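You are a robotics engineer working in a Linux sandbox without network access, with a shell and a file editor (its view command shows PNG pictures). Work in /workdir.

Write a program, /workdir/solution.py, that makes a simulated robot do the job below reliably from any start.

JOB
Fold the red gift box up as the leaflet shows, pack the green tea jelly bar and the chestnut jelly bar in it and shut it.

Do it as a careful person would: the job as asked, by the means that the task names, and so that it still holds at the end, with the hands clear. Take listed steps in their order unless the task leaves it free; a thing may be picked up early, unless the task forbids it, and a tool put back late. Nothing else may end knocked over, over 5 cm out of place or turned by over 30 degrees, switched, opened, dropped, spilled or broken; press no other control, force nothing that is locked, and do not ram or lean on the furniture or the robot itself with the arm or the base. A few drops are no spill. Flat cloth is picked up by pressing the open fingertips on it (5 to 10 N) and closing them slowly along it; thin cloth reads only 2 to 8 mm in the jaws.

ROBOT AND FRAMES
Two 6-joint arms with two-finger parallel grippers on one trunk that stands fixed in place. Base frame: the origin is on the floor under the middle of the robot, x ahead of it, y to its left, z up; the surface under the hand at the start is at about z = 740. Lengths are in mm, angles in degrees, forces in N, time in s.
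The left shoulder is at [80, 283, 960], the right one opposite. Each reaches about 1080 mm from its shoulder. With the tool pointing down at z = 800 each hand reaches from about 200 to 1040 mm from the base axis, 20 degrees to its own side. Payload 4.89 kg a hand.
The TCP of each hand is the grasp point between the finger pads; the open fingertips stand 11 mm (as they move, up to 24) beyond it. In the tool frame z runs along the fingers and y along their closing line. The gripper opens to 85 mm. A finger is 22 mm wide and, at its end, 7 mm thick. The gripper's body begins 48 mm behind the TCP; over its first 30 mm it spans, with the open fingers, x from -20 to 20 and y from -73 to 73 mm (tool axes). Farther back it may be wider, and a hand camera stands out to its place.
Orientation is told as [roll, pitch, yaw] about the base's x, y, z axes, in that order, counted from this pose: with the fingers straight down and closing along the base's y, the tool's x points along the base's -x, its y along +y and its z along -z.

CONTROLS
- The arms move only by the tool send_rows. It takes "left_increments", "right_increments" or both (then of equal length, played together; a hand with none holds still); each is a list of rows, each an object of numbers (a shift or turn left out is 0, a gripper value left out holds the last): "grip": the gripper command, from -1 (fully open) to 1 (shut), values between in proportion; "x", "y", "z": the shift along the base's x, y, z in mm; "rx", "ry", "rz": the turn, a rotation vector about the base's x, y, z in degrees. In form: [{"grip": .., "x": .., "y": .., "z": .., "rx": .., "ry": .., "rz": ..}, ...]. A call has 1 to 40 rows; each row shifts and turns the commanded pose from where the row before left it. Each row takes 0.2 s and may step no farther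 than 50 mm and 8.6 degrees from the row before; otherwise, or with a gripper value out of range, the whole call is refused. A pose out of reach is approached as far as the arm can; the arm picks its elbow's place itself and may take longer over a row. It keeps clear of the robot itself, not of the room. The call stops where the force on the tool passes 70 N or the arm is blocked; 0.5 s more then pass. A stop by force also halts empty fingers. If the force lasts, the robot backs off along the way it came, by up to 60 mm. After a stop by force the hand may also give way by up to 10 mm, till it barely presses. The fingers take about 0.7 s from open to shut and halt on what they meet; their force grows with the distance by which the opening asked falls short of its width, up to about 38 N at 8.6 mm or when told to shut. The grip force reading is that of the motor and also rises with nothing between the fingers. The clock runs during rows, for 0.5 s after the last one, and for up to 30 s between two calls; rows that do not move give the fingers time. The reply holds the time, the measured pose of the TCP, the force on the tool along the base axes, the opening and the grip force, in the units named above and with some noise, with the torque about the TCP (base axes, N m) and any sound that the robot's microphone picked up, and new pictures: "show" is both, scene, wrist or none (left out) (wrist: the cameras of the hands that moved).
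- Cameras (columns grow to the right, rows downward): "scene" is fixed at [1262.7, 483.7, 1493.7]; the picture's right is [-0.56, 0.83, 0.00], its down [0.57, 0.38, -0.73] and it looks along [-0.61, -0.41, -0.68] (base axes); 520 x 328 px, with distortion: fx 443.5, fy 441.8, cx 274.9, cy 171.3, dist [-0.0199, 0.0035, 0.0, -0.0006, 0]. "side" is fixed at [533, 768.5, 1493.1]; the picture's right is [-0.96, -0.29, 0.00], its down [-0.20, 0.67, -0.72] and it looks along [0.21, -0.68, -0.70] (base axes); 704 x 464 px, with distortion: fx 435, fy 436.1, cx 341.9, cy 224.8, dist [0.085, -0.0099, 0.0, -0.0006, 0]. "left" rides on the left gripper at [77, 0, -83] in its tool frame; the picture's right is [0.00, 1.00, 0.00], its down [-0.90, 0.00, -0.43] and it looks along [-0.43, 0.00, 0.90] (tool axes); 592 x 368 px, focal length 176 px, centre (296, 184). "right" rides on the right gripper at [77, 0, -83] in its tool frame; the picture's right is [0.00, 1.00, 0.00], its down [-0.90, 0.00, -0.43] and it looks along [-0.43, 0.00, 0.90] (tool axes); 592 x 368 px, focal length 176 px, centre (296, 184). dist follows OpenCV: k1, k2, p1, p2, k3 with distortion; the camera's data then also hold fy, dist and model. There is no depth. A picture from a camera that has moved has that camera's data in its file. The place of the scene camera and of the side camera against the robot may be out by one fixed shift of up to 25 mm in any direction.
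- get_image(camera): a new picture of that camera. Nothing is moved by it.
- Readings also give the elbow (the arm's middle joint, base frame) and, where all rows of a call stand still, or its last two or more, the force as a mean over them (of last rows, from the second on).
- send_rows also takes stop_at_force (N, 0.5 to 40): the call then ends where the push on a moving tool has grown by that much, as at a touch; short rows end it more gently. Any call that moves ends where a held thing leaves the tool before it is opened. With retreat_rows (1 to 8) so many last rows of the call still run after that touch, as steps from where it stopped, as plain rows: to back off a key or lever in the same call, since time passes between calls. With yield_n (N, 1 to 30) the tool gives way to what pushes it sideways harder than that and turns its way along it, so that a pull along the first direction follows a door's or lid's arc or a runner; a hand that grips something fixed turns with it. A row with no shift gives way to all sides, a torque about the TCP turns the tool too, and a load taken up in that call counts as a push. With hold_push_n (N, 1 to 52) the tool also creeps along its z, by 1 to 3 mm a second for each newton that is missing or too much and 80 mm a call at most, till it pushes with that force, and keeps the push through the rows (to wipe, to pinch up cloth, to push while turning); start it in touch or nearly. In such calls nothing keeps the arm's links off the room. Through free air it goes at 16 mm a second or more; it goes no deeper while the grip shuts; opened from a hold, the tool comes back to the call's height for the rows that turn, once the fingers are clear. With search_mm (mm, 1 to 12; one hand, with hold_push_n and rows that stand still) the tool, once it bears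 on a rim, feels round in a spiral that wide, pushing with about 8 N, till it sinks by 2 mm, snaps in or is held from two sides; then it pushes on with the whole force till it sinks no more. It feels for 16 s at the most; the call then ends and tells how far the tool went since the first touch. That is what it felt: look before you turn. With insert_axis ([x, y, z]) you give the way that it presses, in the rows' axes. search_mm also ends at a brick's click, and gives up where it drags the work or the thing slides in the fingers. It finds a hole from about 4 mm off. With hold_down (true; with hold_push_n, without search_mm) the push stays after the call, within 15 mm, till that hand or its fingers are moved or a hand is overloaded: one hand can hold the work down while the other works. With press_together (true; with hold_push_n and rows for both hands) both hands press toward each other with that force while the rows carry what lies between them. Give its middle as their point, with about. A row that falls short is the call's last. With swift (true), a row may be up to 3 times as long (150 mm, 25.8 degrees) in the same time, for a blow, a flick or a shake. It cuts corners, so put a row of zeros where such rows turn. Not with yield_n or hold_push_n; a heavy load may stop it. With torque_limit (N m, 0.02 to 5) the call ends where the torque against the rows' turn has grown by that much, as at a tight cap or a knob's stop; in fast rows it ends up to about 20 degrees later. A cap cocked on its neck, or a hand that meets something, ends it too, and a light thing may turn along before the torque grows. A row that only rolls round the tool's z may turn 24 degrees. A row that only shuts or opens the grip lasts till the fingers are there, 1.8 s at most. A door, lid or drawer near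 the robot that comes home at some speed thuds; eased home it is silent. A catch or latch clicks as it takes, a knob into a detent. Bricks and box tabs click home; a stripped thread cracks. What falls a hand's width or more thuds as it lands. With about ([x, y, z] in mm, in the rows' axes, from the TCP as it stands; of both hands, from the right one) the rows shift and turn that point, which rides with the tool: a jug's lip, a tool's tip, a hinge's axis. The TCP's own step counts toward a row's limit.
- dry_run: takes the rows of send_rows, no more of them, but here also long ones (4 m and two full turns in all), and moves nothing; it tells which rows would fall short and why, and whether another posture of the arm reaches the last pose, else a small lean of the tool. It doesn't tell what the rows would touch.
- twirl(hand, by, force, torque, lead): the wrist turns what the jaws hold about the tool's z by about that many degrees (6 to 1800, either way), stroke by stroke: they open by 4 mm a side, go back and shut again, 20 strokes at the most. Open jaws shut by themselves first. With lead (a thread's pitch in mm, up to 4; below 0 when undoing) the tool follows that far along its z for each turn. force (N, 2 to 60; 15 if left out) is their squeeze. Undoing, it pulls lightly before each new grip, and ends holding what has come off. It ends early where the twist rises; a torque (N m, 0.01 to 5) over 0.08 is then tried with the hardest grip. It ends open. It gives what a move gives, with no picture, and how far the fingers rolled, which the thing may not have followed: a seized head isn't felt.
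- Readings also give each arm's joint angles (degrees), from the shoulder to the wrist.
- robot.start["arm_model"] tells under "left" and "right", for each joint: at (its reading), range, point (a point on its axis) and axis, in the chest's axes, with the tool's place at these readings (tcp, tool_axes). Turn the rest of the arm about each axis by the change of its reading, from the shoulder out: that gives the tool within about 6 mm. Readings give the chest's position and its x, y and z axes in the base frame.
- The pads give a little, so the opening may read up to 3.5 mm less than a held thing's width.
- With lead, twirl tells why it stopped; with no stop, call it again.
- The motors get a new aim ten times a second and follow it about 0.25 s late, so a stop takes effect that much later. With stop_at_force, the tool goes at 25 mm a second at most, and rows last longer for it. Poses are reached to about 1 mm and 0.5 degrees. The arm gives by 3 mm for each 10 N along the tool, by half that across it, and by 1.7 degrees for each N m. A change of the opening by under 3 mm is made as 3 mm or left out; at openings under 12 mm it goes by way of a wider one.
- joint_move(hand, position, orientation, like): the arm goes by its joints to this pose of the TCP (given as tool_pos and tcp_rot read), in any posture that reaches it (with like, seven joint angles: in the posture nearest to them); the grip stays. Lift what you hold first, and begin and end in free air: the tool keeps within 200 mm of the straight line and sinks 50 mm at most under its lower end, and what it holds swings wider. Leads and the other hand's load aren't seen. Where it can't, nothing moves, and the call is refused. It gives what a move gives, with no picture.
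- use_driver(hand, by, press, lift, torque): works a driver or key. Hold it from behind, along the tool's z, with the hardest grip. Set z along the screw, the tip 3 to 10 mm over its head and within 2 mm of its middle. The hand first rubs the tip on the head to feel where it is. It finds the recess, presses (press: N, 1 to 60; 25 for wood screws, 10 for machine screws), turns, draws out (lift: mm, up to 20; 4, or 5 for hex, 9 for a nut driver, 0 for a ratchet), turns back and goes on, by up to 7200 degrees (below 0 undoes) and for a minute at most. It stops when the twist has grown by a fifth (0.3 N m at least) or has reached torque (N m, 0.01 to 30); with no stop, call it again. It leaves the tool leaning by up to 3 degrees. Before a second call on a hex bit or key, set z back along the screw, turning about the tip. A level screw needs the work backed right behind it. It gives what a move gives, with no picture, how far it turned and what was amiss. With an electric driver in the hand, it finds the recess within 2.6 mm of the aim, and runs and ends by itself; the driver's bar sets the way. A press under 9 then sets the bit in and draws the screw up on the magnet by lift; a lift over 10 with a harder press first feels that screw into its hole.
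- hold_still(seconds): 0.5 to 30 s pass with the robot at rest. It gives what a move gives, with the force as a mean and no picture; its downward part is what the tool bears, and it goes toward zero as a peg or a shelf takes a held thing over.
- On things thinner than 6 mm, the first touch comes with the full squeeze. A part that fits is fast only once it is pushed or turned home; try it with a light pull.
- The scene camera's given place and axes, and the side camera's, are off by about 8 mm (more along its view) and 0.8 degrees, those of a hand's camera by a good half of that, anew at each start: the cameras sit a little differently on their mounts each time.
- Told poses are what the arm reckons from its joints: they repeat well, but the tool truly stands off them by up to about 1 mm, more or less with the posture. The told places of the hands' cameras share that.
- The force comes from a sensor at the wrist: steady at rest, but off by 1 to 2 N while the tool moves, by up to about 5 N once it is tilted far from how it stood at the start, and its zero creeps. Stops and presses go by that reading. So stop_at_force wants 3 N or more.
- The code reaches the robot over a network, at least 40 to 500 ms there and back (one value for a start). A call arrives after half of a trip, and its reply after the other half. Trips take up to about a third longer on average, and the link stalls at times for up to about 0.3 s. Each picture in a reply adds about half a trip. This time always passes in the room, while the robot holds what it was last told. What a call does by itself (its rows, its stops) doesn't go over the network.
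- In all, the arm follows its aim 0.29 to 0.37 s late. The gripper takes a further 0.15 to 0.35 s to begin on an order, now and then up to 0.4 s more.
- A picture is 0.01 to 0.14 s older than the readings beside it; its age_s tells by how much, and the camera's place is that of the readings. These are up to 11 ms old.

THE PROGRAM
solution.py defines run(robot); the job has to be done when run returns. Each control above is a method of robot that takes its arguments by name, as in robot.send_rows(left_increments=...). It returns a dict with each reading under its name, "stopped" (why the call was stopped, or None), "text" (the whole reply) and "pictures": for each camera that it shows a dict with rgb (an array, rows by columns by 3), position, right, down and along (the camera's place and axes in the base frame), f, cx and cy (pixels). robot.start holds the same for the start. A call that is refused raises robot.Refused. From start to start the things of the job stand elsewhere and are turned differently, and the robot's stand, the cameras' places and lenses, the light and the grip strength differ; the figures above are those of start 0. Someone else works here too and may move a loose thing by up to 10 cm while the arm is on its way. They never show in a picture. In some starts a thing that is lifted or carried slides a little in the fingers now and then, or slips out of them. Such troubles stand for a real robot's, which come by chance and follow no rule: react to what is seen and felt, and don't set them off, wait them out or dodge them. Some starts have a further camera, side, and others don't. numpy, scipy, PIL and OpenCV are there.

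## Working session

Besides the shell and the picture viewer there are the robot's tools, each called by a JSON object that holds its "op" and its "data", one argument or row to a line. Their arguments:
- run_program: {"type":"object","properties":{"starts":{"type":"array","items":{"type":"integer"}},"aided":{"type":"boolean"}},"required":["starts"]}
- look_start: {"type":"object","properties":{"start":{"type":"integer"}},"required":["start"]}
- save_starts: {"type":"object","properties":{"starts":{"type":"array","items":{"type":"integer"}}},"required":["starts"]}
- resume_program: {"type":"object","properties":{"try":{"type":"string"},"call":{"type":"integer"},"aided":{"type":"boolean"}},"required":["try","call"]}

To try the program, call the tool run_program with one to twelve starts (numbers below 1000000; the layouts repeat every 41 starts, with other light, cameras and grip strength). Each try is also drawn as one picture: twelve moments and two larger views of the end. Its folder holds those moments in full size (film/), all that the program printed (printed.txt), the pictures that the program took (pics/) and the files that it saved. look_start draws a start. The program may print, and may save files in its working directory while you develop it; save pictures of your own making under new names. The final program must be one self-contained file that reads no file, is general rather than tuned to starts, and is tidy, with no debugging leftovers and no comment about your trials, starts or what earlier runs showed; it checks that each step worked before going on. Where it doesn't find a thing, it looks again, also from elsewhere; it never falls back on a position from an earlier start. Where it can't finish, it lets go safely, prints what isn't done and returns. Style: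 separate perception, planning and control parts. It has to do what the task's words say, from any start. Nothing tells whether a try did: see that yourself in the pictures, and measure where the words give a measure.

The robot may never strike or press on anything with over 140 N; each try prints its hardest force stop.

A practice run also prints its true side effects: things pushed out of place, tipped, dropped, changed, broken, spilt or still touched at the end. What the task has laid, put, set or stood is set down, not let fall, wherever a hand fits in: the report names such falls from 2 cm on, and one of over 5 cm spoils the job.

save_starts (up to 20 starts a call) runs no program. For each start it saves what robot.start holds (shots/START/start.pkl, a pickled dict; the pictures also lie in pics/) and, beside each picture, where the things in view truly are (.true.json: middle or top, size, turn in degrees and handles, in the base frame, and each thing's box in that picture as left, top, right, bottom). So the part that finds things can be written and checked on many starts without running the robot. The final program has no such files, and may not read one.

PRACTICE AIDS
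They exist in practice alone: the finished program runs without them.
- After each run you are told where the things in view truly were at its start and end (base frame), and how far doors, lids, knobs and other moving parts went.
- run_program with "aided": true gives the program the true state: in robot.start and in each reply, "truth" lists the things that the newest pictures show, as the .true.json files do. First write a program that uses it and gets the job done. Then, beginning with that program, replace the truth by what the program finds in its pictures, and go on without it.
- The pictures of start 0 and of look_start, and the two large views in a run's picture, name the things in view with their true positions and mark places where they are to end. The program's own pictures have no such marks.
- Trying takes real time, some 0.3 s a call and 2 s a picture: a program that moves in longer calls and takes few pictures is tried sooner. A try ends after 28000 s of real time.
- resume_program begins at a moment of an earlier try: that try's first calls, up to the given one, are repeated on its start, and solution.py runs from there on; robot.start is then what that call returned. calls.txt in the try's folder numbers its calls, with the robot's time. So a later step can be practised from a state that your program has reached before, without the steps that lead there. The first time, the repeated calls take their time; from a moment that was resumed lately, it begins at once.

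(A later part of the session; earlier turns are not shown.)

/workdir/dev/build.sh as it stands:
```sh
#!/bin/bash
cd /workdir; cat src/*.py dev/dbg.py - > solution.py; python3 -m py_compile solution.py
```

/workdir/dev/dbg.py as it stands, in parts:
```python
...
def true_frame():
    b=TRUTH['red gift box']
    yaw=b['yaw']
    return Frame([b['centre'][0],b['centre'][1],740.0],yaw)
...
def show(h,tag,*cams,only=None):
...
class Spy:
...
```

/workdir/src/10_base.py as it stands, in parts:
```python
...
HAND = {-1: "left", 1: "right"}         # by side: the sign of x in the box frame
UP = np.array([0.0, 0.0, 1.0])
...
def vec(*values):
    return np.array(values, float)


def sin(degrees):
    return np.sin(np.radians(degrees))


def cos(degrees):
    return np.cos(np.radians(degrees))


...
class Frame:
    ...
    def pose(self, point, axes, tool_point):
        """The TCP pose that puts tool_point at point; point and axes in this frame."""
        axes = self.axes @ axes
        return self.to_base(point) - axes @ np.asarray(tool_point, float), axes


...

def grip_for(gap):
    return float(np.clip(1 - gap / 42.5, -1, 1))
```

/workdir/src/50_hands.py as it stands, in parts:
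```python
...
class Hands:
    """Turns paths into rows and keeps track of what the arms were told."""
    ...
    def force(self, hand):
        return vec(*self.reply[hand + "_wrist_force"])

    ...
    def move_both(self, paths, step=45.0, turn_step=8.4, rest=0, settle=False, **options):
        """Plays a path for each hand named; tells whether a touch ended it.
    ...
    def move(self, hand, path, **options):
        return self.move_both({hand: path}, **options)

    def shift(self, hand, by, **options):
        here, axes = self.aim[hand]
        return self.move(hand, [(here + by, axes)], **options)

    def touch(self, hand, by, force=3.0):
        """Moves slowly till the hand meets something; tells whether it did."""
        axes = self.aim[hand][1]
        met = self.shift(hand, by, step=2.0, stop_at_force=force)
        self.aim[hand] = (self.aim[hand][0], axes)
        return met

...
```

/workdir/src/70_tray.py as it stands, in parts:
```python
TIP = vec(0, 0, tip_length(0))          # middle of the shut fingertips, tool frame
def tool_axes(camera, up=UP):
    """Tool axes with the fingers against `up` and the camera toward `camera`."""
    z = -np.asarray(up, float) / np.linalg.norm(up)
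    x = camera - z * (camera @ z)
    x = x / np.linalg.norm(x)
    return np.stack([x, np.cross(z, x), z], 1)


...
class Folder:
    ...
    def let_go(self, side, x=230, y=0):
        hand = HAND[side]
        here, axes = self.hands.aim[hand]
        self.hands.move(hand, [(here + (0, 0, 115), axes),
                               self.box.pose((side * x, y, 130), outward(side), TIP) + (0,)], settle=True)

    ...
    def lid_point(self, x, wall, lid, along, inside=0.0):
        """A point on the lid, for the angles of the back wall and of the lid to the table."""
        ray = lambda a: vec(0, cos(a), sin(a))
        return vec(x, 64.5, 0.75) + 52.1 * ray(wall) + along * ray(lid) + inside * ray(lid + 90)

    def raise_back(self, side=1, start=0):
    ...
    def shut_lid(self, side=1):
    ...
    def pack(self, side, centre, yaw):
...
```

```bash
cd /workdir; cat src/70_tray.py; cat dev/dbg.py; tail -20 solution.py
```

```text
TIP = vec(0, 0, tip_length(0))          # middle of the shut fingertips, tool frame


def tool_axes(camera, up=UP):
    """Tool axes with the fingers against `up` and the camera toward `camera`."""
    z = -np.asarray(up, float) / np.linalg.norm(up)
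    x = camera - z * (camera @ z)
    x = x / np.linalg.norm(x)
    return np.stack([x, np.cross(z, x), z], 1)


def outward(side, lean=0.0):
    """Tool axes, box frame: fingers down, camera and lean toward one side of the box."""
    return tool_axes(vec(side, 0, 0), vec(side * sin(lean), 0, cos(lean)))


class Folder:
    def __init__(self, hands, box):
        self.hands, self.box = hands, box

    def hold(self, side, x, y, lean, newtons=24):
        """lean: which way the hand leans, as the level part of a unit vector."""
        hand, axes = HAND[side], tool_axes(vec(side, 0, 0), vec(*lean, 1))
        self.hands.move(hand, [self.box.pose((x, y, z), axes, TIP) + (0,) for z in (110, 14)])
        if not self.hands.touch(hand, vec(0, 0, -18), 4):
            raise Failed("no touch")
        self.hands.press(hand, newtons)

    def let_go(self, side, x=230, y=0):
        hand = HAND[side]
        here, axes = self.hands.aim[hand]
        self.hands.move(hand, [(here + (0, 0, 115), axes),
                               self.box.pose((side * x, y, 130), outward(side), TIP) + (0,)], settle=True)

    def flick(self, hand, axes, lead, edge, out, depth, top=40):
        hands, box = self.hands, self.box
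        at = lambda p: box.pose(p, axes, lead)
        where = lambda: box.from_base(hands.point(hand, lead))
        arc = lambda a: depth * ((cos(a) - 1) * out + sin(a) * UP)
        hands.move(hand, [at(edge + 5 * out + z * UP) + (0,) for z in (100, 7)], settle=True)
        hands.move(hand, [at(edge + 5 * out - 4 * UP)], step=2.0, stop_at_force=3)
        table = where()[2]
        met = edge + table * UP
        hands.move(hand, [at(met + 5 * out - 2 * UP)])
        for _ in range(4):
            hands.move(hand, [at(met - 3 * out - 2 * UP)], step=3, rest=1)
            force = hands.force(hand) @ box.axes @ out
            print('flick', table.round(1), where() - edge, force.round(1))
            if force > 7:
                break
            met = met - 2.5 * out
        met = met + out * ((where() - met) @ out + 0.6)
        hands.move(hand, [at(met - 3 * out + arc(a)) for a in (0, 3, 9, *np.linspace(16, top, int(top / 8) - 1))])
        print('   top', hands.force(hand), where() - met - arc(top))
        show(hands, 'top')
        hands.move(hand, [at(met + 8 * out + arc(top)[2] * UP), at(met + 8 * out + 6 * UP)], settle=True)
        return met

    def raise_panel(self, side, edge, out, depth, peak, camera=None, top=40):
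        hand = HAND[side]
        camera = out if camera is None else camera
        axes, lead = tool_axes(camera), TIP - vec(11, 0, 0) * (camera @ out)
        met = self.flick(hand, axes, lead, edge, out, depth, top)
        arc = lambda a, r: (r * cos(a) - depth) * out + r * sin(a) * UP
        path = [met + 4 * out + UP, met - 1.8 * out + UP]
        path += [met + arc(a, depth - 2.0) - 6 * UP for a in (12, 17, 23, 30, 37, 45)]
        path += [met + arc(60, depth - 8) - 3 * UP, met + arc(75, depth - 11)]
        path += [met + arc(a, depth - 8) + UP for a in np.arange(90, peak, 15)] + [met + arc(peak, depth - 7) + UP] * 2
        self.hands.move(hand, [self.box.pose(p, axes, lead) for p in path])
        print('peak', self.hands.force(hand))
        show(self.hands, 'peak')
        path = [met + arc(a, depth - 7) + 2 * UP for a in np.arange(peak - 20, 80, -20)] + [met + arc(80, depth - 7) + 20 * UP + 20 * out]
        self.hands.move(hand, [self.box.pose(p, axes, lead) for p in path])
        show(self.hands, 'rest')

    def fold_side(self, side, peak=180):
        self.raise_panel(side, vec(side * 143, 0, 0), vec(side, 0, 0), 52, peak)

    def fold_ear(self, side, end, peak=125, stand=83):
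        """end: -1 front, 1 back."""
        up, inward = vec(side * cos(stand), 0, sin(stand)), vec(-side * sin(stand), 0, cos(stand))
        hinge, away = vec(side * 91, end * 62.25, 0.75), vec(0, end, 0)

        def jaws(beyond, inside, height, gap, twist):
            camera = -away * cos(twist) - inward * sin(twist)
            return self.box.pose(hinge + height * up + beyond * away + inside * inward, tool_axes(camera, up), TIP) + (gap,)

        def fork(angle, height=28, gap=5):
            return jaws(42 * cos(angle), 42 * sin(angle), height, gap, angle)

        def tongs(beyond, gap, height=26):
            return jaws(beyond, max(0, gap / 2 - 6), height, gap, 180)
        hand = HAND[side]
        self.hands.move(hand, [jaws(33, -17, 85, 54, 0), jaws(33, -17, 28, 54, 0), jaws(34, -14, 28, 34, 0), jaws(37, -8, 28, 18, 0),
                               jaws(40, -3, 28, 5, 0), fork(0)] + [fork(a) for a in [*np.arange(0, peak, 8), peak]])
        self.hands.move(hand, [fork(a) for a in np.arange(peak, 70, -8)] + [fork(70, 28, 20), fork(70, 80, 20), tongs(47, 42, 80)])
        show(self.hands, 'forked')
        self.hands.move(hand, [tongs(47, 42), tongs(20, 42), tongs(0, 42), tongs(-12, 34), tongs(-24, 28),
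                               tongs(-28, 24), tongs(-28, 16), tongs(-28, 10)], rest=3)
        print('ear', self.hands.force(hand), self.hands.gap(hand))
        show(self.hands, 'peak')
        self.hands.move(hand, [tongs(-28, 18), tongs(-28, 26), tongs(-28, 34), tongs(-20, 42), tongs(0, 42), tongs(18, 42), tongs(18, 42, 85)])

    def front_point(self, wall, inner, r):
        """A point r down the inner wall, for angles of the front wall and the inner wall to the table."""
        ray = lambda a: vec(0, -cos(a), sin(a))
        return vec(0, -64.5, 0.75) + 52 * ray(wall) + 5 * ray(wall + 15) + r * ray(inner)

    def raise_front(self, side=1, gap=46):
        hands, box, hand = self.hands, self.box, HAND[side]
        front = vec(0, -1, 0)
        axes = tool_axes(front)
        met = self.flick(hand, axes, TIP - (11, 0, 0), vec(0, -172, 0), front, 53, 50)
        # the corner of the finger that stays on the inner wall
        corner = vec(-11, -side * (gap / 2 + 3.5), tip_length(gap))
        at = lambda y, z, axes=axes: box.pose((side * 29, y, z), axes, corner) + (gap,)
        arc = lambda a, r, sink: at(met[1] + 53 - r * cos(a), r * sin(a) - sink)
        hands.move(hand, [at(met[1] - 6, 8), at(met[1] - 6, 3), at(met[1] + 1, 3)] + [arc(a, 51, 6) for a in (12, 17, 23, 30, 37, 45)]
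                   + [arc(60, 44, 3), arc(75, 39, 0), arc(88, 38, 0)])
        show(hands, 'up')
        for w in (27, 60, 75, 90):
            hands.move(hand, [at(*self.front_point(v, v + 83, 36)[1:]) for v in np.arange(w, w - 33 if w < 70 else w - 1, -11)[::-1] if v > 10], step=12)
            print(w, hands.force(hand), end=' ')
            show(hands, 'up')
        hands.move(hand, [at(-25, 62), at(-25, 62, tool_axes(vec(side, 0, 0)))])
        show(hands, 'spun')

    def roll_front(self, side=1, x=40):
        hands, box, hand = self.hands, self.box, HAND[side]
        axes = tool_axes(vec(side, 0, 0))
        at = lambda outer, inner, z: box.pose((side * x, (outer + inner) / 2, z), axes, vec(0, 0, tip_length(inner - outer))) + (inner - outer,)
        for p in ((-73, -28, 52), (-65.5, -27, 45), (-65.5, -35, 35)):
            hands.move(hand, [at(*p)], step=6, rest=1)
            print(p, hands.force(hand), hands.gap(hand), end=' ')
            show(hands, 'roll')
        other, leaning = HAND[-side], outward(-side, 14)
        hands.move(other, [(hands.aim[other][0] + 95 * UP, hands.aim[other][1]), box.pose((-side * 50, 20, 110), leaning, TIP)], settle=True)
        for p in ((-65.5, -44, 28), (-65.5, -52, 23), (-65.5, -58, 21)):
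            hands.move(hand, [at(*p)], step=6, rest=1)
            print(p, hands.force(hand), hands.gap(hand), end=' ')
            show(hands, 'roll')
        hands.move(other, [box.pose((-side * 45, -60, z), leaning, TIP) for z in (100, 66)], settle=True)
        for z in (58, 56, 54, 52, 50, 48):
            hands.move(other, [box.pose((-side * 45, -60, z), leaning, TIP)], rest=2, step=4)
            print(z, hands.force(other), hands.force(hand), hands.gap(hand), end=' ')
            show(hands, 'press', only='FW WT IW LS')

    def fold_wing(self, side, peak=171):
        self.raise_panel(side, vec(side * 134, 192, 0), vec(side, 0, 0), 46.5, peak)

    def fold_flap(self, side=1, peak=120):
        self.raise_panel(side, vec(side * 20, 283.5, 0), vec(0, 1, 0), 44.8, peak)

    def lid_point(self, x, wall, lid, along, inside=0.0):
        """A point on the lid, for the angles of the back wall and of the lid to the table."""
        ray = lambda a: vec(0, cos(a), sin(a))
        return vec(x, 64.5, 0.75) + 52.1 * ray(wall) + along * ray(lid) + inside * ray(lid + 90)

    def raise_back(self, side=1, start=0):
        hands, box, hand = self.hands, self.box, HAND[side]

        def at(a, gap, off=0):
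            up = vec(0, cos(a + start + 50), sin(a + start + 50))
            return box.pose(self.lid_point(side * 87.5, a, a + start, 62, 15) + off * up, tool_axes(vec(0, -1, 0), up), TIP) + (gap,)
        hands.move(hand, [at(0, 26, 90), at(0, 26, 50)], settle=True)
        hands.move(hand, [at(0, 26), at(0, 12), at(0, 0)], step=20, rest=3)
        print(hands.force(hand), hands.gap(hand)); show(hands, 'pinched')
        hands.move(hand, [at(a, 0) for a in range(5, 91, 5)])
        print(hands.force(hand)); show(hands, 'up')
        hands.move(hand, [at(a, 0) for a in range(85, 44, -5)] + [at(45, 24)] * 4 + [at(45, 24, 70)], settle=True)
        show(hands, 'rest')

    def shut_lid(self, side=1):
        hands, box, hand, other = self.hands, self.box, HAND[side], HAND[-side]
        axes = tool_axes(vec(side, 0, 0), vec(side * 0.22, 0.25, 1))
        lead = TIP + (0, side * 7, 0)
        at = lambda p: box.pose(p, axes, lead) + (0,)
        corner = lambda a: at(self.lid_point(side * 50, a, a, 122.8) - 14 * UP)
        press = lambda lid: at(self.lid_point(side * 50, 90, 90 + lid, 104 + lid / 20, -0.75))
        hands.move(hand, [at(vec(side * 170, 260, 190)), at(vec(side * 50, 260, 90))], settle=True)
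        hands.move(hand, [corner(a) for a in range(30, 85, 6)] + [press(a) for a in (0, 6)], step=25)
        print(hands.force(hand)); show(hands, 'upright')
        for end in (20, 32, 44, 58):
            hands.move(hand, [press(a) for a in (end - 8, end - 4, end)])
            print(hands.force(hand)); show(hands, 'lid')
        tucking = tool_axes(vec(-side, 0, 0), vec(-side * 0.25, -0.55, 1))

        def tuck(lid, flap, off=0.0):
            a = 90 + lid + flap
            point = self.lid_point(-side * 45, 90, 90 + lid, 122.1) + 30 * vec(0, cos(a), sin(a)) - (0.75 + off) * vec(0, -sin(a), cos(a))
            return box.pose(point, tucking, TIP + (0, side * 7, 0)) + (0,)
        hands.move(other, [tuck(58, 50, 60), tuck(58, 50, 10)], settle=True)
        hands.move(other, [tuck(58, a) for a in range(50, 111, 10)])
        print(hands.force(other)); show(hands, 'flap')
        hands.move_both({hand: [press(a) for a in (61, 64, 67, 70)], other: [tuck(a, 109) for a in (61, 64, 67, 70)]})
        print(hands.force(hand), hands.force(other)); show(hands, 'in')
        hands.move(hand, [press(a) for a in (73, 76, 79)])
        print(hands.force(hand), hands.force(other)); show(hands, 'in')
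        hands.shift(other, box.axes @ vec(-side * 30, -60, 50))
        for a in (84, 88, 90, 91):
            hands.move(hand, [press(a)], step=3, rest=2)
            print(hands.force(hand)); show(hands, 'home')
        hands.shift(hand, 80 * UP, step=10)
        show(hands, 'free')
        hands.robot.hold_still(seconds=8)

    def pack(self, side, centre, yaw):
        hands, box, hand = self.hands, self.box, HAND[side]
        bar = Frame((*centre[:2], box.origin[2]), wrap(2 * (yaw + 90)) / 2 - 90)
        axes, tip = tool_axes(vec(0, -1, 0)), vec(0, 0, tip_length(52))
        hands.move(hand, [bar.pose((0, 0, z), axes, tip) + (72,) for z in (110, 8)], settle=True)
        hands.move(hand, [hands.aim[hand] + (48,)], rest=4)
        print('grip', hands.gap(hand), hands.reply[hand + '_grip_force'])
        hands.move(hand, [bar.pose((0, 0, 100), axes, tip), box.pose((side * 32, 2, 100), axes, tip), box.pose((side * 32, 2, 14), axes, tip)], rest=2)
        print('carry', hands.gap(hand), hands.force(hand))
        hands.touch(hand, -8 * UP, 3)
        hands.move(hand, [hands.aim[hand] + (58,)], rest=3)
        print('set', box.from_base(hands.point(hand, tip)), hands.force(hand))
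        hands.move(hand, [box.pose((side * 32, 2, 110), axes, tip), box.pose((side * 230, 0, 130), axes, tip)], settle=True)


# ---- development only
import pickle
np.set_printoptions(suppress=True,precision=1,linewidth=200)
SH={'left front ear':'LF','right front ear':'RF','left back ear':'LB','right back ear':'RB','left side':'LS','right side':'RS','front wall':'FW','wall top':'WT','inner wall':'IW','back wall':'BW','lid':'LID','lid flap':'FL','left lid wing':'LW','right lid wing':'RW'}
TRUTH={}
LOG=open('log.txt','w')
def take(r):
    t=r.get('truth') or []
    if isinstance(t,dict): t=t.get('things',[])
    for x in t: TRUTH[x['name']]=x
    return t
def true_frame():
    b=TRUTH['red gift box']
    yaw=b['yaw']
    return Frame([b['centre'][0],b['centre'][1],740.0],yaw)
NPIC=[0]
def show(h,tag,*cams,only=None):
    seen={}
    for c in cams or ('side',):
        r=h.robot.get_image(camera=c)
        for x in take(r): seen[x['name']]=x
        NPIC[0]+=1
        pickle.dump((r['pictures'][c],tag,list(seen.values()),{k:h.pose(k)+(h.gap(k),) for k in HAND.values()}),open(f'p{NPIC[0]:02d}_{tag}_{c}.pkl','wb'))
    b=seen.get('red gift box',{})
    ang={SH[n[13:]]:x['now'] for n,x in seen.items() if 'now' in x and n[13:] in SH}
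    print(tag,' '.join(f"{k}={ang[k]:.0f}" for k in SH.values() if k in ang and abs(ang[k])>0.9 and (not only or k in only.split())),b.get('centre'),b.get('yaw'),b.get('tilt') or '')
class Spy:
    def __init__(s,robot): s.r=robot; s.start=robot.start; s.Refused=robot.Refused; s.n=0; take(robot.start)
    def __getattr__(s,name):
        f=getattr(s.r,name)
        def call(**kw):
            r=f(**kw); s.n+=1
            if name=='send_rows':
                line=f"{s.n} t={r['clock']}"
                for h in ('left','right'):
                    if h+'_increments' in kw: line+=f" {h[0]}[{len(kw[h+'_increments'])}] {r[h+'_tool_pos']} F{r[h+'_wrist_force']} g{r[h+'_finger_gap']}"
                    else: line+=f" ({h[0]} F{r[h+'_wrist_force']})"
                extra=[l for l in r['text'].split('\n') if not l.startswith(('left_','right_','clock','chest'))]
                LOG.write(line+' '+' | '.join(extra)[:260]+'\n'); LOG.flush()
                for l in extra:
                    if 'as much as was asked' not in l and 'joints allow' not in l and l.strip() and not l.startswith('truth'): print('  !',s.n,l[:200])
            else: LOG.write(f"{s.n} {name} {kw if len(str(kw))<80 else ''}\n")
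            return r
        return call
    def __getattr__(s,name):
        f=getattr(s.r,name)
        def call(**kw):
            r=f(**kw); s.n+=1
            if name=='send_rows':
                line=f"{s.n} t={r['clock']}"
                for h in ('left','right'):
                    if h+'_increments' in kw: line+=f" {h[0]}[{len(kw[h+'_increments'])}] {r[h+'_tool_pos']} F{r[h+'_wrist_force']} g{r[h+'_finger_gap']}"
                    else: line+=f" ({h[0]} F{r[h+'_wrist_force']})"
                extra=[l for l in r['text'].split('\n') if not l.startswith(('left_','right_','clock','chest'))]
                LOG.write(line+' '+' | '.join(extra)[:260]+'\n'); LOG.flush()
                for l in extra:
                    if 'as much as was asked' not in l and 'joints allow' not in l and l.strip() and not l.startswith('truth'): print('  !',s.n,l[:200])
            else: LOG.write(f"{s.n} {name} {kw if len(str(kw))<80 else ''}\n")
            return r
        return call
def run(robot):
    h=Hands(Spy(robot)); show(h,'s'); box=true_frame(); f=Folder(h,box)
    f.raise_back(start=12); f.box=true_frame(); f.shut_lid()
    show(h,'end','side','right')
```

{"op": "resume_program", "data": {
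  "try": "034_start8",
  "call": 195,
  "aided": true
}}

```text
start 8: the program crashed; ended at 371 s after 18 calls; force stops 1, the hardest at 79 N; side effects: gift box lid is still touched; picture: runs/035_start8/film.png
truly, at the start (base frame, mm): red gift box middle [569.0, -59.0, 741.0], turned -92.0 degrees; green tea jelly bar middle [668.0, 280.0, 751.0], turned -47.0 degrees; red gift box inside top [570.0, -59.0, 742.0], turned -92.0 degrees; chestnut jelly bar middle [671.0, -312.0, 751.0], turned 141.0 degrees; red gift box right back ear middle [655.0, -179.0, 741.0], turned to 0.0 degrees (shut 90.0, open 0.0); red gift box right side middle [565.0, -176.0, 741.0], turned to -0.0 degrees (shut 90.0, open 0.0); red gift box left side middle [572.0, 58.0, 741.0], turned to -0.0 degrees (shut 90.0, open 0.0); red gift box left back ear middle [662.0, 55.0, 741.0], turned to 0.0 degrees (shut 90.0, open 0.0); red gift box right lid wing middle [746.0, -172.0, 741.0], turned to 0.0 degrees (shut 90.0, open 0.0); red gift box left front ear middle [481.0, 60.0, 741.0], turned to -0.0 degrees (shut 90.0, open 0.0); red gift box right front ear middle [474.0, -173.0, 741.0], turned to -0.0 degrees (shut 90.0, open 0.0); red gift box left lid wing middle [753.0, 42.0, 741.0], turned to 0.0 degrees (shut 90.0, open 0.0); red gift box back wall middle [659.0, -62.0, 741.0], turned to -0.0 degrees (shut 90.0, open 0.0); red gift box lid middle [746.0, -65.0, 741.0], turned to 0.0 degrees (shut 90.0, open 0.0); red gift box front wall middle [478.0, -57.0, 741.0], turned to -0.0 degrees (shut 90.0, open 0.0); red gift box wall top middle [450.0, -56.0, 741.0], turned to -0.0 degrees (shut 90.0, open 0.0)
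truly, at the end (base frame, mm): red gift box middle [529.0, -51.0, 741.0], turned -102.0 degrees; red gift box inside top [531.0, -51.0, 742.0], turned -102.0 degrees; chestnut jelly bar middle [515.0, -83.0, 753.0], turned 76.0 degrees; red gift box lid flap middle [544.0, -54.0, 895.0], turned to 61.9 degrees (shut 90.0, open 0.0); red gift box right lid wing middle [555.0, -146.0, 834.0], turned to 89.0 degrees (shut 90.0, open 0.0); red gift box lid middle [592.0, -64.0, 840.0], turned to 58.2 degrees (shut 90.0, open 0.0); red gift box right back ear middle [570.0, -125.0, 767.0], turned to 104.3 degrees (shut 90.0, open 0.0); red gift box right side middle [510.0, -140.0, 767.0], turned to 88.9 degrees (shut 90.0, open 0.0); red gift box back wall middle [606.0, -67.0, 763.0], turned to 58.5 degrees (shut 90.0, open 0.0); red gift box left lid wing middle [592.0, 23.0, 834.0], turned to 96.7 degrees (shut 90.0, open 0.0); red gift box wall top middle [468.0, -37.0, 793.0], turned to 86.9 degrees (shut 90.0, open 0.0); red gift box left side middle [548.0, 38.0, 767.0], turned to 91.5 degrees (shut 90.0, open 0.0); red gift box left back ear middle [600.0, -2.0, 766.0], turned to 96.6 degrees (shut 90.0, open 0.0); red gift box inner wall middle [471.0, -38.0, 768.0], turned to 92.3 degrees (shut 90.0, open 0.0); red gift box front wall middle [466.0, -37.0, 767.0], turned to 89.5 degrees (shut 90.0, open 0.0); gift box leaflet middle [994.0, -10.0, 873.0], turned -90.0 degrees
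truly, parts that move: red gift box right back ear turns from 90 (shut) to 0 (open) degrees: 0 at the start, 0 to 107.5 on the way, 104.3 at the end; red gift box right side turns from 90 (shut) to 0 (open) degrees: -0 at the start, -0 to 89.2 on the way, 88.9 at the end; red gift box left side turns from 90 (shut) to 0 (open) degrees: -0 at the start, -0 to 91.5 on the way, 91.5 at the end; red gift box left back ear turns from 90 (shut) to 0 (open) degrees: 0 at the start, 0 to 99.3 on the way, 96.6 at the end; red gift box right lid wing turns from 90 (shut) to 0 (open) degrees: 0 at the start, 0 to 171.6 on the way, 89 at the end; red gift box left front ear turns from 90 (shut) to 0 (open) degrees: -0 at the start, -0 to -0 on the way, -0 at the end; red gift box right front ear turns from 90 (shut) to 0 (open) degrees: -0 at the start, -0 to -0 on the way, -0 at the end; red gift box left lid wing turns from 90 (shut) to 0 (open) degrees: 0 at the start, 0 to 172 on the way, 96.7 at the end
s LB=93 RB=92 LS=89 RS=89 FW=90 WT=87 IW=92 LID=18 FL=62 LW=93 RW=90 [570.0, -57.0, 741.0] -92.0 
[0.1 0.2 0.2] 2.1
pinched LB=93 RB=92 LS=89 RS=89 FW=90 WT=87 IW=92 LID=17 FL=62 LW=93 RW=90 [570.0, -57.0, 741.0] -92.0 
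[-0.4 -0.5 -2. ]
up LB=93 RB=92 LS=89 RS=89 FW=90 WT=87 IW=92 BW=56 LID=48 FL=62 LW=93 RW=86 [551.0, -52.0, 744.0] -96.0 3
rest LB=93 RB=92 LS=89 RS=89 FW=90 WT=87 IW=92 BW=16 LID=22 FL=62 LW=93 RW=90 [567.0, -58.0, 741.0] -92.0 
[0.4 0.1 0.1]
upright LB=93 RB=92 LS=89 RS=89 FW=90 WT=87 IW=92 BW=54 LID=56 FL=62 LW=93 RW=90 [567.0, -58.0, 741.0] -92.0 
[0.4 0.2 0.7]
lid LB=93 RB=92 LS=89 RS=89 FW=90 WT=87 IW=92 BW=59 LID=58 FL=62 LW=93 RW=90 [562.0, -57.0, 741.0] -95.0 
[ 5.3  1.1 10.9]
lid LB=97 RB=96 LS=89 RS=89 FW=90 WT=87 IW=92 BW=58 LID=59 FL=62 LW=93 RW=90 [549.0, -51.0, 741.0] -101.0 
[14.3  0.8 39.7]
lid LB=99 RB=102 LS=91 RS=89 FW=90 WT=87 IW=92 BW=59 LID=59 FL=62 LW=97 RW=89 [539.0, -51.0, 741.0] -101.0 
  ! 18 stops so far: 1, the hardest at 79 N
  ! 18 stopped in row 3 (right hand): the force on the tool passed its limit at 79 N (the readings are from after the stop); the commanded pose is now the measured one
Traceback (most recent call last):
  File "solution.py", line 456, in run
    f.raise_back(start=12); f.box=true_frame(); f.shut_lid()
                                                ~~~~~~~~~~^^
  File "solution.py", line 372, in shut_lid
    hands.move(hand, [press(a) for a in (end - 8, end - 4, end)])
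    ~~~~~~~~~~^^^^^^^^^^^^^^^^^^^^^^^^^^^^^^^^^^^^^^^^^^^^^^^^^^^
  File "solution.py", line 166, in move
    return self.move_both({hand: path}, **options)
           ~~~~~~~~~~~~~~^^^^^^^^^^^^^^^^^^^^^^^^^
  File "solution.py", line 141, in move_both
    raise Failed("the arm met something: " + stopped)
<run_path>.Failed: the arm met something: stopped in row 3 (right hand): the force on the tool passed its limit at 79 N (the readings are from after the stop); the commanded pose is now the measured one
```

```bash
cd /workdir; cat runs/034_start8/printed.txt | head -50; ls runs/035_start8 runs/035_start8/film; grep -n -i "peak" runs/0{1,2}*/printed.txt | head -40
```

```text
s LF=90 RF=90 LB=93 RB=92 LS=89 RS=89 FW=90 WT=87 IW=92 [571.0, -59.0, 741.0] -92.0 
flick -0.0 [ 1.2  0.  -0. ] 4.7
flick -0.0 [ 1.3  0.1 -0.1] 11.5
   top [1.4 6.3 2.4] [ 0.6  0.2 -0.3]
top RF=90 LB=93 RB=92 LS=89 RS=89 IW=92 LW=41 [571.0, -60.0, 741.0] -92.0 
peak [-1.6  0.7  2.4]
peak RF=90 LB=93 RB=92 LS=89 RS=89 IW=92 LW=172 [572.0, -60.0, 741.0] -92.0 
rest RF=90 LB=93 RB=92 LS=89 RS=89 IW=92 LW=94 [572.0, -60.0, 741.0] -92.0 
w LF=90 LB=93 RB=92 LS=89 RS=89 WT=87 LW=94 [571.0, -60.0, 741.0] -92.0 
flick -0.2 [-1.9  0.4 -0.3] 3.6
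flick -0.2 [-2.8  0.7 -0.2] 5.9
flick -0.2 [-2.8  0.7 -0.1] 13.1
   top [ 0.  -6.1  2.2] [-0.5  0.6 -0.3]
top LF=90 LB=93 RB=92 LS=89 RS=89 IW=92 LW=94 RW=41 [572.0, -60.0, 741.0] -92.0 
peak [ 0.8 -0.9  1.2]
peak LF=90 LB=93 RB=92 LS=89 RS=89 IW=92 LW=94 RW=172 [572.0, -60.0, 741.0] -92.0 
rest LF=90 LB=93 RB=92 LS=89 RS=89 IW=92 LW=94 RW=90 [572.0, -60.0, 741.0] -92.0 
flick -0.3 [ 0.1  0.8 -0.5] 9.9
   top [0.2 0.3 0.3] [ 0.3 -2.6 -0.5]
top LF=90 LB=93 RB=92 LS=89 RS=89 IW=92 FL=5 LW=93 RW=90 [572.0, -59.0, 741.0] -92.0 
peak [2.  0.3 0.6]
peak LF=90 LB=93 RB=92 LS=89 RS=89 IW=92 FL=121 LW=93 RW=90 [572.0, -59.0, 741.0] -92.0 
rest LF=90 LB=93 RB=92 LS=89 RS=89 IW=92 FL=62 LW=93 RW=90 [572.0, -59.0, 741.0] -92.0 
w LB=93 RB=92 LS=89 RS=89 WT=87 IW=92 FL=62 LW=93 RW=90 [572.0, -59.0, 741.0] -92.0 
behind LF=90 RF=90 LB=93 RB=92 LS=89 FW=89 WT=87 IW=92 FL=82 RW=90 [570.0, -59.0, 741.0] -92.0 
[ 5.6 -2.5  0.3]
lift LF=90 RF=90 LB=93 RB=92 LS=89 FW=89 WT=87 IW=92 BW=4 LID=14 FL=99 RW=90 [570.0, -59.0, 741.0] -92.0 
[0.6 0.2 0.4]
up LF=90 RF=90 LB=93 RB=92 LS=89 RS=89 FW=89 WT=87 IW=92 LID=18 RW=90 [570.0, -59.0, 741.0] -92.0 
rest LF=90 RF=90 LB=93 RB=92 LS=89 RS=89 FW=89 WT=87 IW=92 FL=62 RW=90 [570.0, -59.0, 741.0] -92.0 
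w LF=90 LB=93 RB=92 LS=89 RS=89 FW=90 WT=87 IW=92 LID=18 FL=62 LW=93 RW=90 [570.0, -59.0, 741.0] -92.0 
grip 52.1 18.6
carry 52.1 [-0.2  0.1 -1.2]
set [-32.4   1.8  10.4] [-0.1  0.6  0.5]
grip 52.1 19.1
carry 52.1 [ 0.3  0.1 -1.3]
set [32.3  1.6 11.1] [-0.1 -0.1  0.2]
end LF=90 RF=90 LB=93 RB=92 LS=89 RS=89 FW=90 WT=87 IW=92 LW=93 RW=90 [570.0, -57.0, 741.0] -92.0 
runs/035_start8:
calls.txt
film
film.png
log.txt
p01_s_side.pkl
p02_pinched_side.pkl
p03_up_side.pkl
p04_rest_side.pkl
p05_upright_side.pkl
p06_lid_side.pkl
p07_lid_side.pkl
p08_lid_side.pkl
pics
printed.txt
solution.py

runs/035_start8/film:
00_202s.png
01_215s.png
02_230s.png
03_244s.png
04_260s.png
05_274s.png
06_291s.png
07_308s.png
08_325s.png
09_344s.png
10_364s.png
11_371s.png
runs/013_start8/printed.txt:5:peak LF=-6 LB=146 LS=74 [569.0, -60.0, 741.0] -92.0 
runs/013_start8/printed.txt:8:peak LF=145 LB=76 LS=75 [569.0, -60.0, 741.0] -92.0 
runs/013_start8/printed.txt:15:peak LF=76 RF=-6 LB=76 RB=146 LS=73 RS=74 [570.0, -60.0, 741.0] -92.0 
runs/013_start8/printed.txt:18:peak LF=76 RF=148 LB=76 RB=76 LS=73 RS=78 [569.0, -60.0, 741.0] -93.0 
runs/021_start8/printed.txt:4:peak [-0.7  0.5  0.9]
runs/021_start8/printed.txt:5:peak LF=80 RF=80 LB=76 RB=76 LS=73 RS=74 WT=12 IW=155 [571.0, -60.0, 741.0] -92.0 
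runs/027_start8/printed.txt:4:peak [-3.2 11.8 20.2]
runs/027_start8/printed.txt:5:peak LF=-76 LB=-82 LS=166 [569.0, -60.0, 741.0] -92.0 
runs/027_start8/printed.txt:8:peak LF=-37 LB=-40 LS=84 [570.0, -60.0, 741.0] -92.0 
runs/027_start8/printed.txt:11:peak LF=-37 LB=-40 LS=83 [570.0, -60.0, 741.0] -92.0 
runs/027_start8/printed.txt:18:peak [ -6.8 -10.7  22.4]
runs/027_start8/printed.txt:19:peak LF=-37 RF=-77 LB=-40 RB=-82 LS=85 RS=166 [570.0, -60.0, 741.0] -92.0 
runs/027_start8/printed.txt:22:peak LF=-37 RF=-37 LB=-40 RB=-41 LS=85 RS=83 [571.0, -60.0, 741.0] -92.0 
runs/027_start8/printed.txt:25:peak LF=-37 RF=-38 LB=-40 RB=-41 LS=85 RS=83 [571.0, -60.0, 741.0] -92.0 
runs/028_start8/printed.txt:4:peak [-1.1  9.3  8.1]
runs/028_start8/printed.txt:5:peak LF=-31 LB=-31 LS=152 [569.0, -60.0, 741.0] -92.0 
runs/028_start8/printed.txt:9:peak LF=-14 LB=172 LS=76 [565.0, -60.0, 741.0] -89.0 
runs/028_start8/printed.txt:14:peak LF=172 LB=94 LS=75 [575.0, -59.0, 741.0] -94.0 
runs/028_start8/printed.txt:21:peak [-1.1 -8.9  6.9]
runs/028_start8/printed.txt:22:peak LF=95 RF=-32 LB=79 RB=-32 LS=79 RS=152 [570.0, -62.0, 741.0] -90.0 
runs/028_start8/printed.txt:26:peak LF=95 RF=-15 LB=79 RB=172 LS=79 RS=76 [566.0, -62.0, 741.0] -93.0 
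runs/028_start8/printed.txt:39:                    + [fork(a, 28, 5) for a in [*np.arange(0, peak, 8), peak]])
runs/029_start8/printed.txt:4:peak [-1.6  9.9  8. ]
runs/029_start8/printed.txt:5:peak LF=-32 LB=-32 LS=152 [569.0, -59.0, 741.0] -92.0 
runs/029_start8/printed.txt:9:peak LF=-15 LB=172 LS=76 [569.0, -59.0, 741.0] -92.0 
runs/029_start8/printed.txt:13:peak LF=172 LB=94 LS=73 [570.0, -59.0, 741.0] -92.0 
runs/029_start8/printed.txt:19:peak [-3.7 -8.4  7.8]
runs/029_start8/printed.txt:20:peak LF=93 RF=-31 LB=94 RB=-31 LS=74 RS=152 [571.0, -59.0, 741.0] -92.0 
runs/029_start8/printed.txt:25:peak LF=93 RF=-14 LB=94 RB=172 LS=74 RS=76 [571.0, -60.0, 741.0] -92.0 
runs/029_start8/printed.txt:29:peak LF=93 RF=171 LB=94 RB=96 LS=74 RS=78 [575.0, -60.0, 741.0] -89.0 
```

View /workdir/runs/035_start8/film.png

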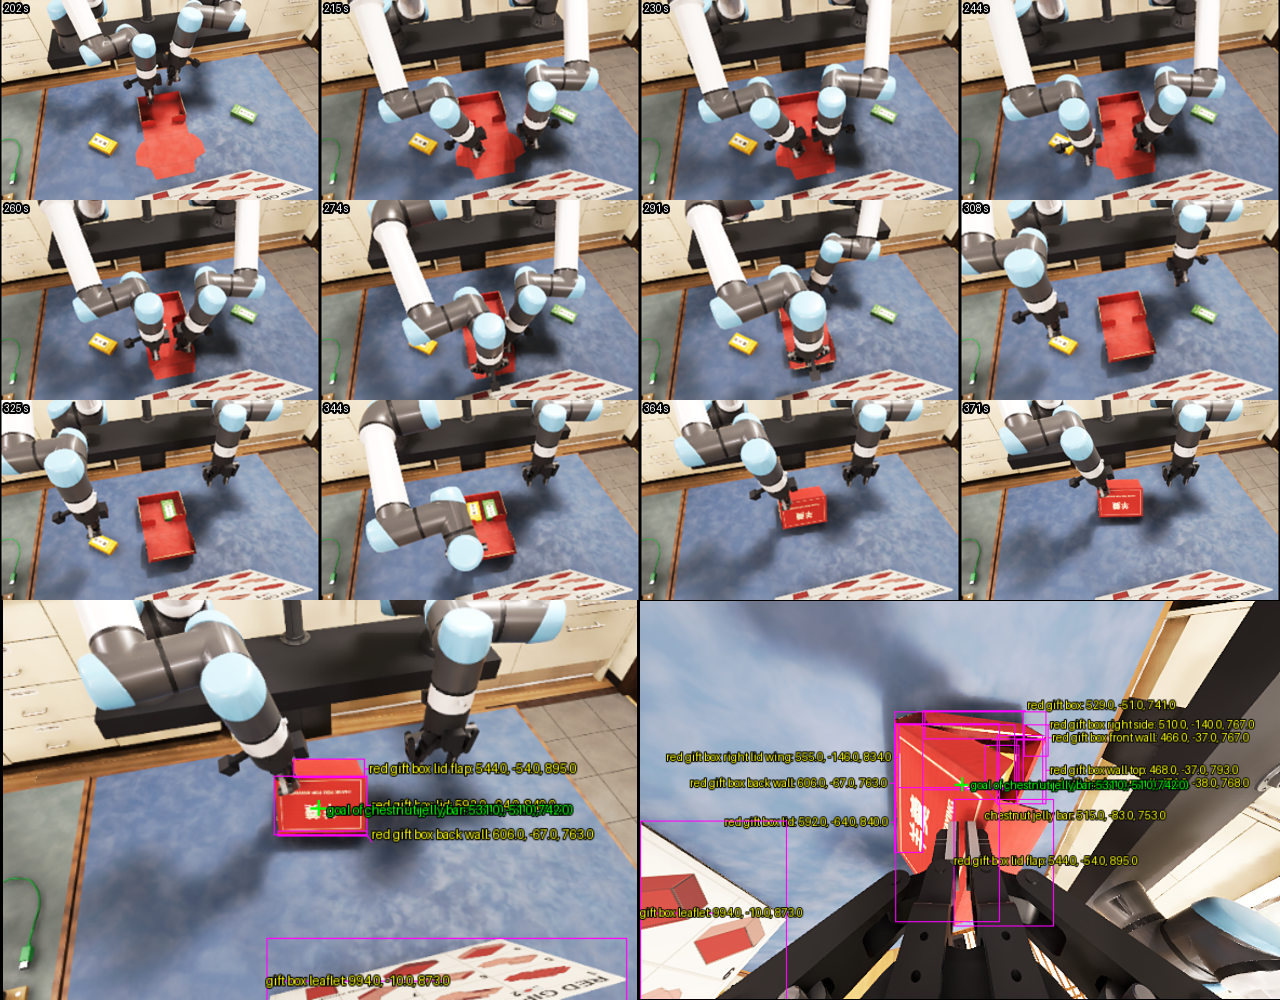

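```bash
cd /workdir; python3 - <<'E'
s=open('src/70_tray.py').read()
a=s.index("    def shut_lid(self"); b=s.index("    def pack(self")
new='''    def shut_lid(self, side=1):
        hands, box, hand, other = self.hands, self.box, HAND[side], HAND[-side]
        axes = tool_axes(vec(0, -1, 0), vec(side * sin(60), 0, cos(60)))
        corners = [TIP + (x, y, -back) for x in (-11, 11) for y in (-7, 7) for back in (0, 22)]

        def press(wall, lid, along, off=0.0, x=68):
            normal = vec(0, sin(wall + lid), -cos(wall + lid))
            depth = min((axes @ (c - TIP)) @ normal for c in corners)
            return box.pose(self.lid_point(side * x, wall, wall + lid, along, depth - 0.75 - off), axes, TIP) + (0,)
        start = press(30, 10, 10, 0, 125)
        hands.move(hand, [(start[0] + 100 * UP, start[1], 0), start], settle=True)
        hands.move(hand, [press(30, 10, 10)] + [press(a, 10, 8) for a in range(35, 91, 5)], step=20)
        print(hands.force(hand)); show(hands, 'upright')
        along = lambda lid: np.interp(lid, (10, 30, 45, 58, 70), (8, 18, 32, 60, 90))
        lid = lambda a: press(90, a, along(a))
        for end in (22, 34, 46, 58):
            hands.move(hand, [lid(a) for a in (end - 8, end - 4, end)], step=12)
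            print(hands.force(hand)); show(hands, 'lid')
        tucking = tool_axes(vec(-side, 0, 0), vec(-side * 0.25, -0.55, 1))

        def tuck(lid, flap, off=0.0):
            a = 90 + lid + flap
            point = self.lid_point(-side * 20, 90, 90 + lid, 122.1) + 30 * vec(0, cos(a), sin(a)) - (0.75 + off) * vec(0, -sin(a), cos(a))
            return box.pose(point, tucking, TIP + (0, side * 7, 0)) + (0,)
        hands.move(other, [box.pose((-side * 150, -90, 190), tucking, TIP) + (0,), tuck(58, 50, 60), tuck(58, 50, 10)], settle=True)
        hands.move(other, [tuck(58, a) for a in range(50, 111, 10)])
        print(hands.force(hand), hands.force(other)); show(hands, 'flap')
        hands.move_both({hand: [lid(a) for a in (61, 64, 67, 70)], other: [tuck(a, 109) for a in (61, 64, 67, 70)]})
        print(hands.force(hand), hands.force(other)); show(hands, 'in')
        hands.move(hand, [lid(a) for a in (73, 76, 79)])
        print(hands.force(hand), hands.force(other)); show(hands, 'in')
        hands.shift(other, box.axes @ vec(-side * 30, -60, 50))
        for a in (84, 88, 90, 91):
            hands.move(hand, [lid(a)], step=3, rest=2)
            print(hands.force(hand)); show(hands, 'home')
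        hands.shift(hand, 80 * UP, step=10)
        show(hands, 'free')
        hands.robot.hold_still(seconds=8)

'''
open('src/70_tray.py','w').write(s[:a]+new+s[b:])
d=open('dev/dbg.py').read()
i=d.index("    def __getattr__"); j=d.index("    def __getattr__",i+10) if d.count("def __getattr__")>1 else None
print(d.count("def __getattr__"))
s=open('src/10_base.py').read()
k=s.rindex("\n\ndef grip_for"); open('src/10_base.py','w').write(s[:k])
E
tail -8 src/10_base.py
dev/build.sh <<'E'
def run(robot):
    h=Hands(Spy(robot)); show(h,'s'); box=true_frame(); f=Folder(h,box)
    axes=tool_axes(vec(-1,0,0),vec(-.36,-.2,1))
    h.move('left',[box.pose((-32,-20,z),axes,TIP)+(0,) for z in (110,36)])
    h.touch('left',vec(0,0,-18),4); h.press('left',8)
    f.raise_back(start=12); f.let_go(-1); show(h,'s'); f.box=true_frame(); f.shut_lid()
    show(h,'end','side','right')
E
```

```text
1
        """The TCP pose that puts tool_point at point; point and axes in this frame."""
        axes = self.axes @ axes
        return self.to_base(point) - axes @ np.asarray(tool_point, float), axes


def tip_length(gap):
    """How far the fingertips stand beyond the TCP at an opening."""
    return np.sqrt(57.5 ** 2 - (gap / 2 - 5.7) ** 2) - 33.2
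```

{"op": "resume_program", "data": {
  "try": "034_start8",
  "call": 195,
  "aided": true
}}

```text
start 8: the program ran to its end; ended at 410 s after 45 calls; force stops 0; side effects: none; picture: runs/036_start8/film.png
truly, at the start (base frame, mm): red gift box middle [569.0, -59.0, 741.0], turned -92.0 degrees; green tea jelly bar middle [668.0, 280.0, 751.0], turned -47.0 degrees; red gift box inside top [570.0, -59.0, 742.0], turned -92.0 degrees; chestnut jelly bar middle [671.0, -312.0, 751.0], turned 141.0 degrees; red gift box right back ear middle [655.0, -179.0, 741.0], turned to 0.0 degrees (shut 90.0, open 0.0); red gift box right side middle [565.0, -176.0, 741.0], turned to -0.0 degrees (shut 90.0, open 0.0); red gift box left side middle [572.0, 58.0, 741.0], turned to -0.0 degrees (shut 90.0, open 0.0); red gift box left back ear middle [662.0, 55.0, 741.0], turned to 0.0 degrees (shut 90.0, open 0.0); red gift box right lid wing middle [746.0, -172.0, 741.0], turned to 0.0 degrees (shut 90.0, open 0.0); red gift box left front ear middle [481.0, 60.0, 741.0], turned to -0.0 degrees (shut 90.0, open 0.0); red gift box right front ear middle [474.0, -173.0, 741.0], turned to -0.0 degrees (shut 90.0, open 0.0); red gift box left lid wing middle [753.0, 42.0, 741.0], turned to 0.0 degrees (shut 90.0, open 0.0); red gift box back wall middle [659.0, -62.0, 741.0], turned to -0.0 degrees (shut 90.0, open 0.0); red gift box lid middle [746.0, -65.0, 741.0], turned to 0.0 degrees (shut 90.0, open 0.0); red gift box front wall middle [478.0, -57.0, 741.0], turned to -0.0 degrees (shut 90.0, open 0.0); red gift box wall top middle [450.0, -56.0, 741.0], turned to -0.0 degrees (shut 90.0, open 0.0)
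truly, at the end (base frame, mm): red gift box middle [574.0, -60.0, 741.0], turned -97.0 degrees; green tea jelly bar middle [581.0, -25.0, 753.0], turned -96.0 degrees; red gift box inside top [575.0, -61.0, 742.0], turned -97.0 degrees; chestnut jelly bar middle [572.0, -95.0, 753.0], turned 83.0 degrees; red gift box wall top middle [511.0, -53.0, 793.0], turned to 86.9 degrees (shut 90.0, open 0.0); red gift box right lid wing middle [565.0, -148.0, 773.0], turned to 89.8 degrees (shut 90.0, open 0.0); red gift box right side middle [563.0, -151.0, 767.0], turned to 89.3 degrees (shut 90.0, open 0.0); red gift box left front ear middle [519.0, 9.0, 767.0], turned to 89.6 degrees (shut 90.0, open 0.0); red gift box right front ear middle [504.0, -114.0, 767.0], turned to 89.6 degrees (shut 90.0, open 0.0); red gift box lid middle [579.0, -61.0, 792.0], turned to 92.7 degrees (shut 90.0, open 0.0); red gift box front wall middle [509.0, -53.0, 767.0], turned to 89.5 degrees (shut 90.0, open 0.0); red gift box inner wall middle [514.0, -53.0, 768.0], turned to 92.3 degrees (shut 90.0, open 0.0); red gift box lid flap middle [518.0, -54.0, 770.0], turned to 87.2 degrees (shut 90.0, open 0.0); red gift box right back ear middle [627.0, -131.0, 767.0], turned to 91.2 degrees (shut 90.0, open 0.0); red gift box back wall middle [639.0, -68.0, 767.0], turned to 87.9 degrees (shut 90.0, open 0.0); red gift box left lid wing middle [586.0, 25.0, 773.0], turned to 93.3 degrees (shut 90.0, open 0.0)
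truly, parts that move: red gift box right back ear turns from 90 (shut) to 0 (open) degrees: 0 at the start, 0 to 92.7 on the way, 91.2 at the end; red gift box right side turns from 90 (shut) to 0 (open) degrees: -0 at the start, -0 to 89.3 on the way, 89.3 at the end; red gift box left side turns from 90 (shut) to 0 (open) degrees: -0 at the start, -0 to 89.3 on the way, 89.3 at the end; red gift box left back ear turns from 90 (shut) to 0 (open) degrees: 0 at the start, 0 to 93 on the way, 93 at the end; red gift box right lid wing turns from 90 (shut) to 0 (open) degrees: 0 at the start, 0 to 90 on the way, 89.8 at the end; red gift box left front ear turns from 90 (shut) to 0 (open) degrees: -0 at the start, -0 to 89.6 on the way, 89.6 at the end; red gift box right front ear turns from 90 (shut) to 0 (open) degrees: -0 at the start, -0 to 89.6 on the way, 89.6 at the end; red gift box left lid wing turns from 90 (shut) to 0 (open) degrees: 0 at the start, 0 to 93.4 on the way, 93.3 at the end
s LF=90 LB=93 RB=92 LS=89 RS=89 FW=90 WT=87 IW=92 LID=18 LW=93 RW=90 [570.0, -57.0, 741.0] -92.0 
[-0.5  1.2 -0.2] 2.1
pinched LF=90 LB=93 RB=92 LS=89 RS=89 FW=90 WT=87 IW=92 LID=17 FL=62 RW=90 [570.0, -57.0, 741.0] -92.0 
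[ 0.7 -2.5 -4.2]
up LF=90 LB=93 LS=89 RS=89 FW=90 WT=87 IW=92 BW=90 LID=17 FL=61 LW=93 RW=90 [570.0, -58.0, 741.0] -92.0 
rest LF=90 LB=93 RB=92 LS=89 RS=89 FW=90 WT=87 IW=92 BW=36 LID=19 FL=61 RW=90 [570.0, -57.0, 741.0] -92.0 
s LF=90 LB=93 RB=92 LS=89 RS=89 WT=87 IW=92 BW=36 LID=19 FL=61 LW=93 RW=90 [570.0, -57.0, 741.0] -92.0 
[ 0.5 -0.9  0.4]
upright LB=93 RB=92 LS=89 RS=89 FW=90 WT=87 IW=92 BW=88 LID=27 FL=61 LW=93 RW=90 [570.0, -57.0, 741.0] -92.0 
[-0.5 -0.3  0.1]
lid LB=93 RB=92 LS=89 RS=89 FW=90 WT=87 IW=92 BW=87 LID=29 FL=61 LW=93 RW=90 [570.0, -57.0, 741.0] -92.0 
[ 0.1 -0.5 -0.4]
lid LB=93 RB=92 LS=89 RS=89 FW=90 WT=87 IW=92 BW=90 LID=32 FL=61 LW=93 RW=90 [570.0, -57.0, 741.0] -92.0 
[ 0.3 -1.   0.5]
lid LB=93 RB=92 LS=89 RS=89 FW=90 WT=87 IW=92 BW=90 LID=42 FL=61 LW=93 RW=90 [570.0, -57.0, 741.0] -92.0 
[-0.3 -0.7  0. ]
lid LB=93 RB=92 LS=89 RS=89 FW=90 WT=87 IW=92 BW=90 LID=56 FL=61 LW=93 RW=90 [570.0, -57.0, 741.0] -92.0 
[-0.6 -0.5  0.8] [-1.5  0.7  0.6]
flap LF=90 RB=92 LS=89 RS=89 FW=90 WT=87 IW=92 BW=87 LID=60 FL=104 LW=93 RW=90 [570.0, -57.0, 741.0] -92.0 
[-0.2 -0.3  0.9] [-1.3  0.1  1.2]
in LF=90 RB=92 LS=89 RS=89 FW=90 WT=87 IW=92 BW=90 LID=68 FL=104 LW=93 RW=90 [572.0, -60.0, 741.0] -95.0 
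[ 0.  -0.1  2.1] [-0.4  0.6  0.8]
in LF=90 RB=92 LS=89 RS=89 FW=90 WT=87 IW=92 BW=90 LID=78 FL=98 LW=93 RW=90 [574.0, -60.0, 741.0] -97.0 
[-0.4 -0.4  0.6]
home LF=90 RB=92 LS=89 RS=89 FW=90 WT=87 IW=92 BW=89 LID=84 FL=94 LW=93 RW=90 [574.0, -60.0, 741.0] -97.0 
[-0.5 -0.6  0.9]
home LF=90 RB=92 LS=89 RS=89 FW=90 WT=87 IW=92 BW=88 LID=89 FL=90 LW=93 RW=90 [574.0, -60.0, 741.0] -97.0 
[-1.5  0.1  1.4]
home LF=90 RB=93 LS=89 RS=89 FW=90 WT=87 IW=92 BW=88 LID=92 FL=88 LW=93 RW=90 [574.0, -60.0, 741.0] -97.0 
[-1.2 -0.1  1.6]
home LF=90 LB=93 RB=93 RS=89 FW=90 WT=87 IW=92 BW=88 LID=93 FL=87 LW=93 RW=90 [574.0, -60.0, 741.0] -97.0 
free LF=90 RB=91 LS=89 RS=89 FW=90 WT=87 IW=92 BW=88 LID=93 FL=87 LW=93 RW=90 [574.0, -60.0, 741.0] -97.0 
end LF=90 RF=90 RB=91 LS=89 RS=89 FW=90 WT=87 IW=92 BW=88 LID=93 FL=87 LW=93 RW=90 [574.0, -60.0, 741.0] -97.0
```

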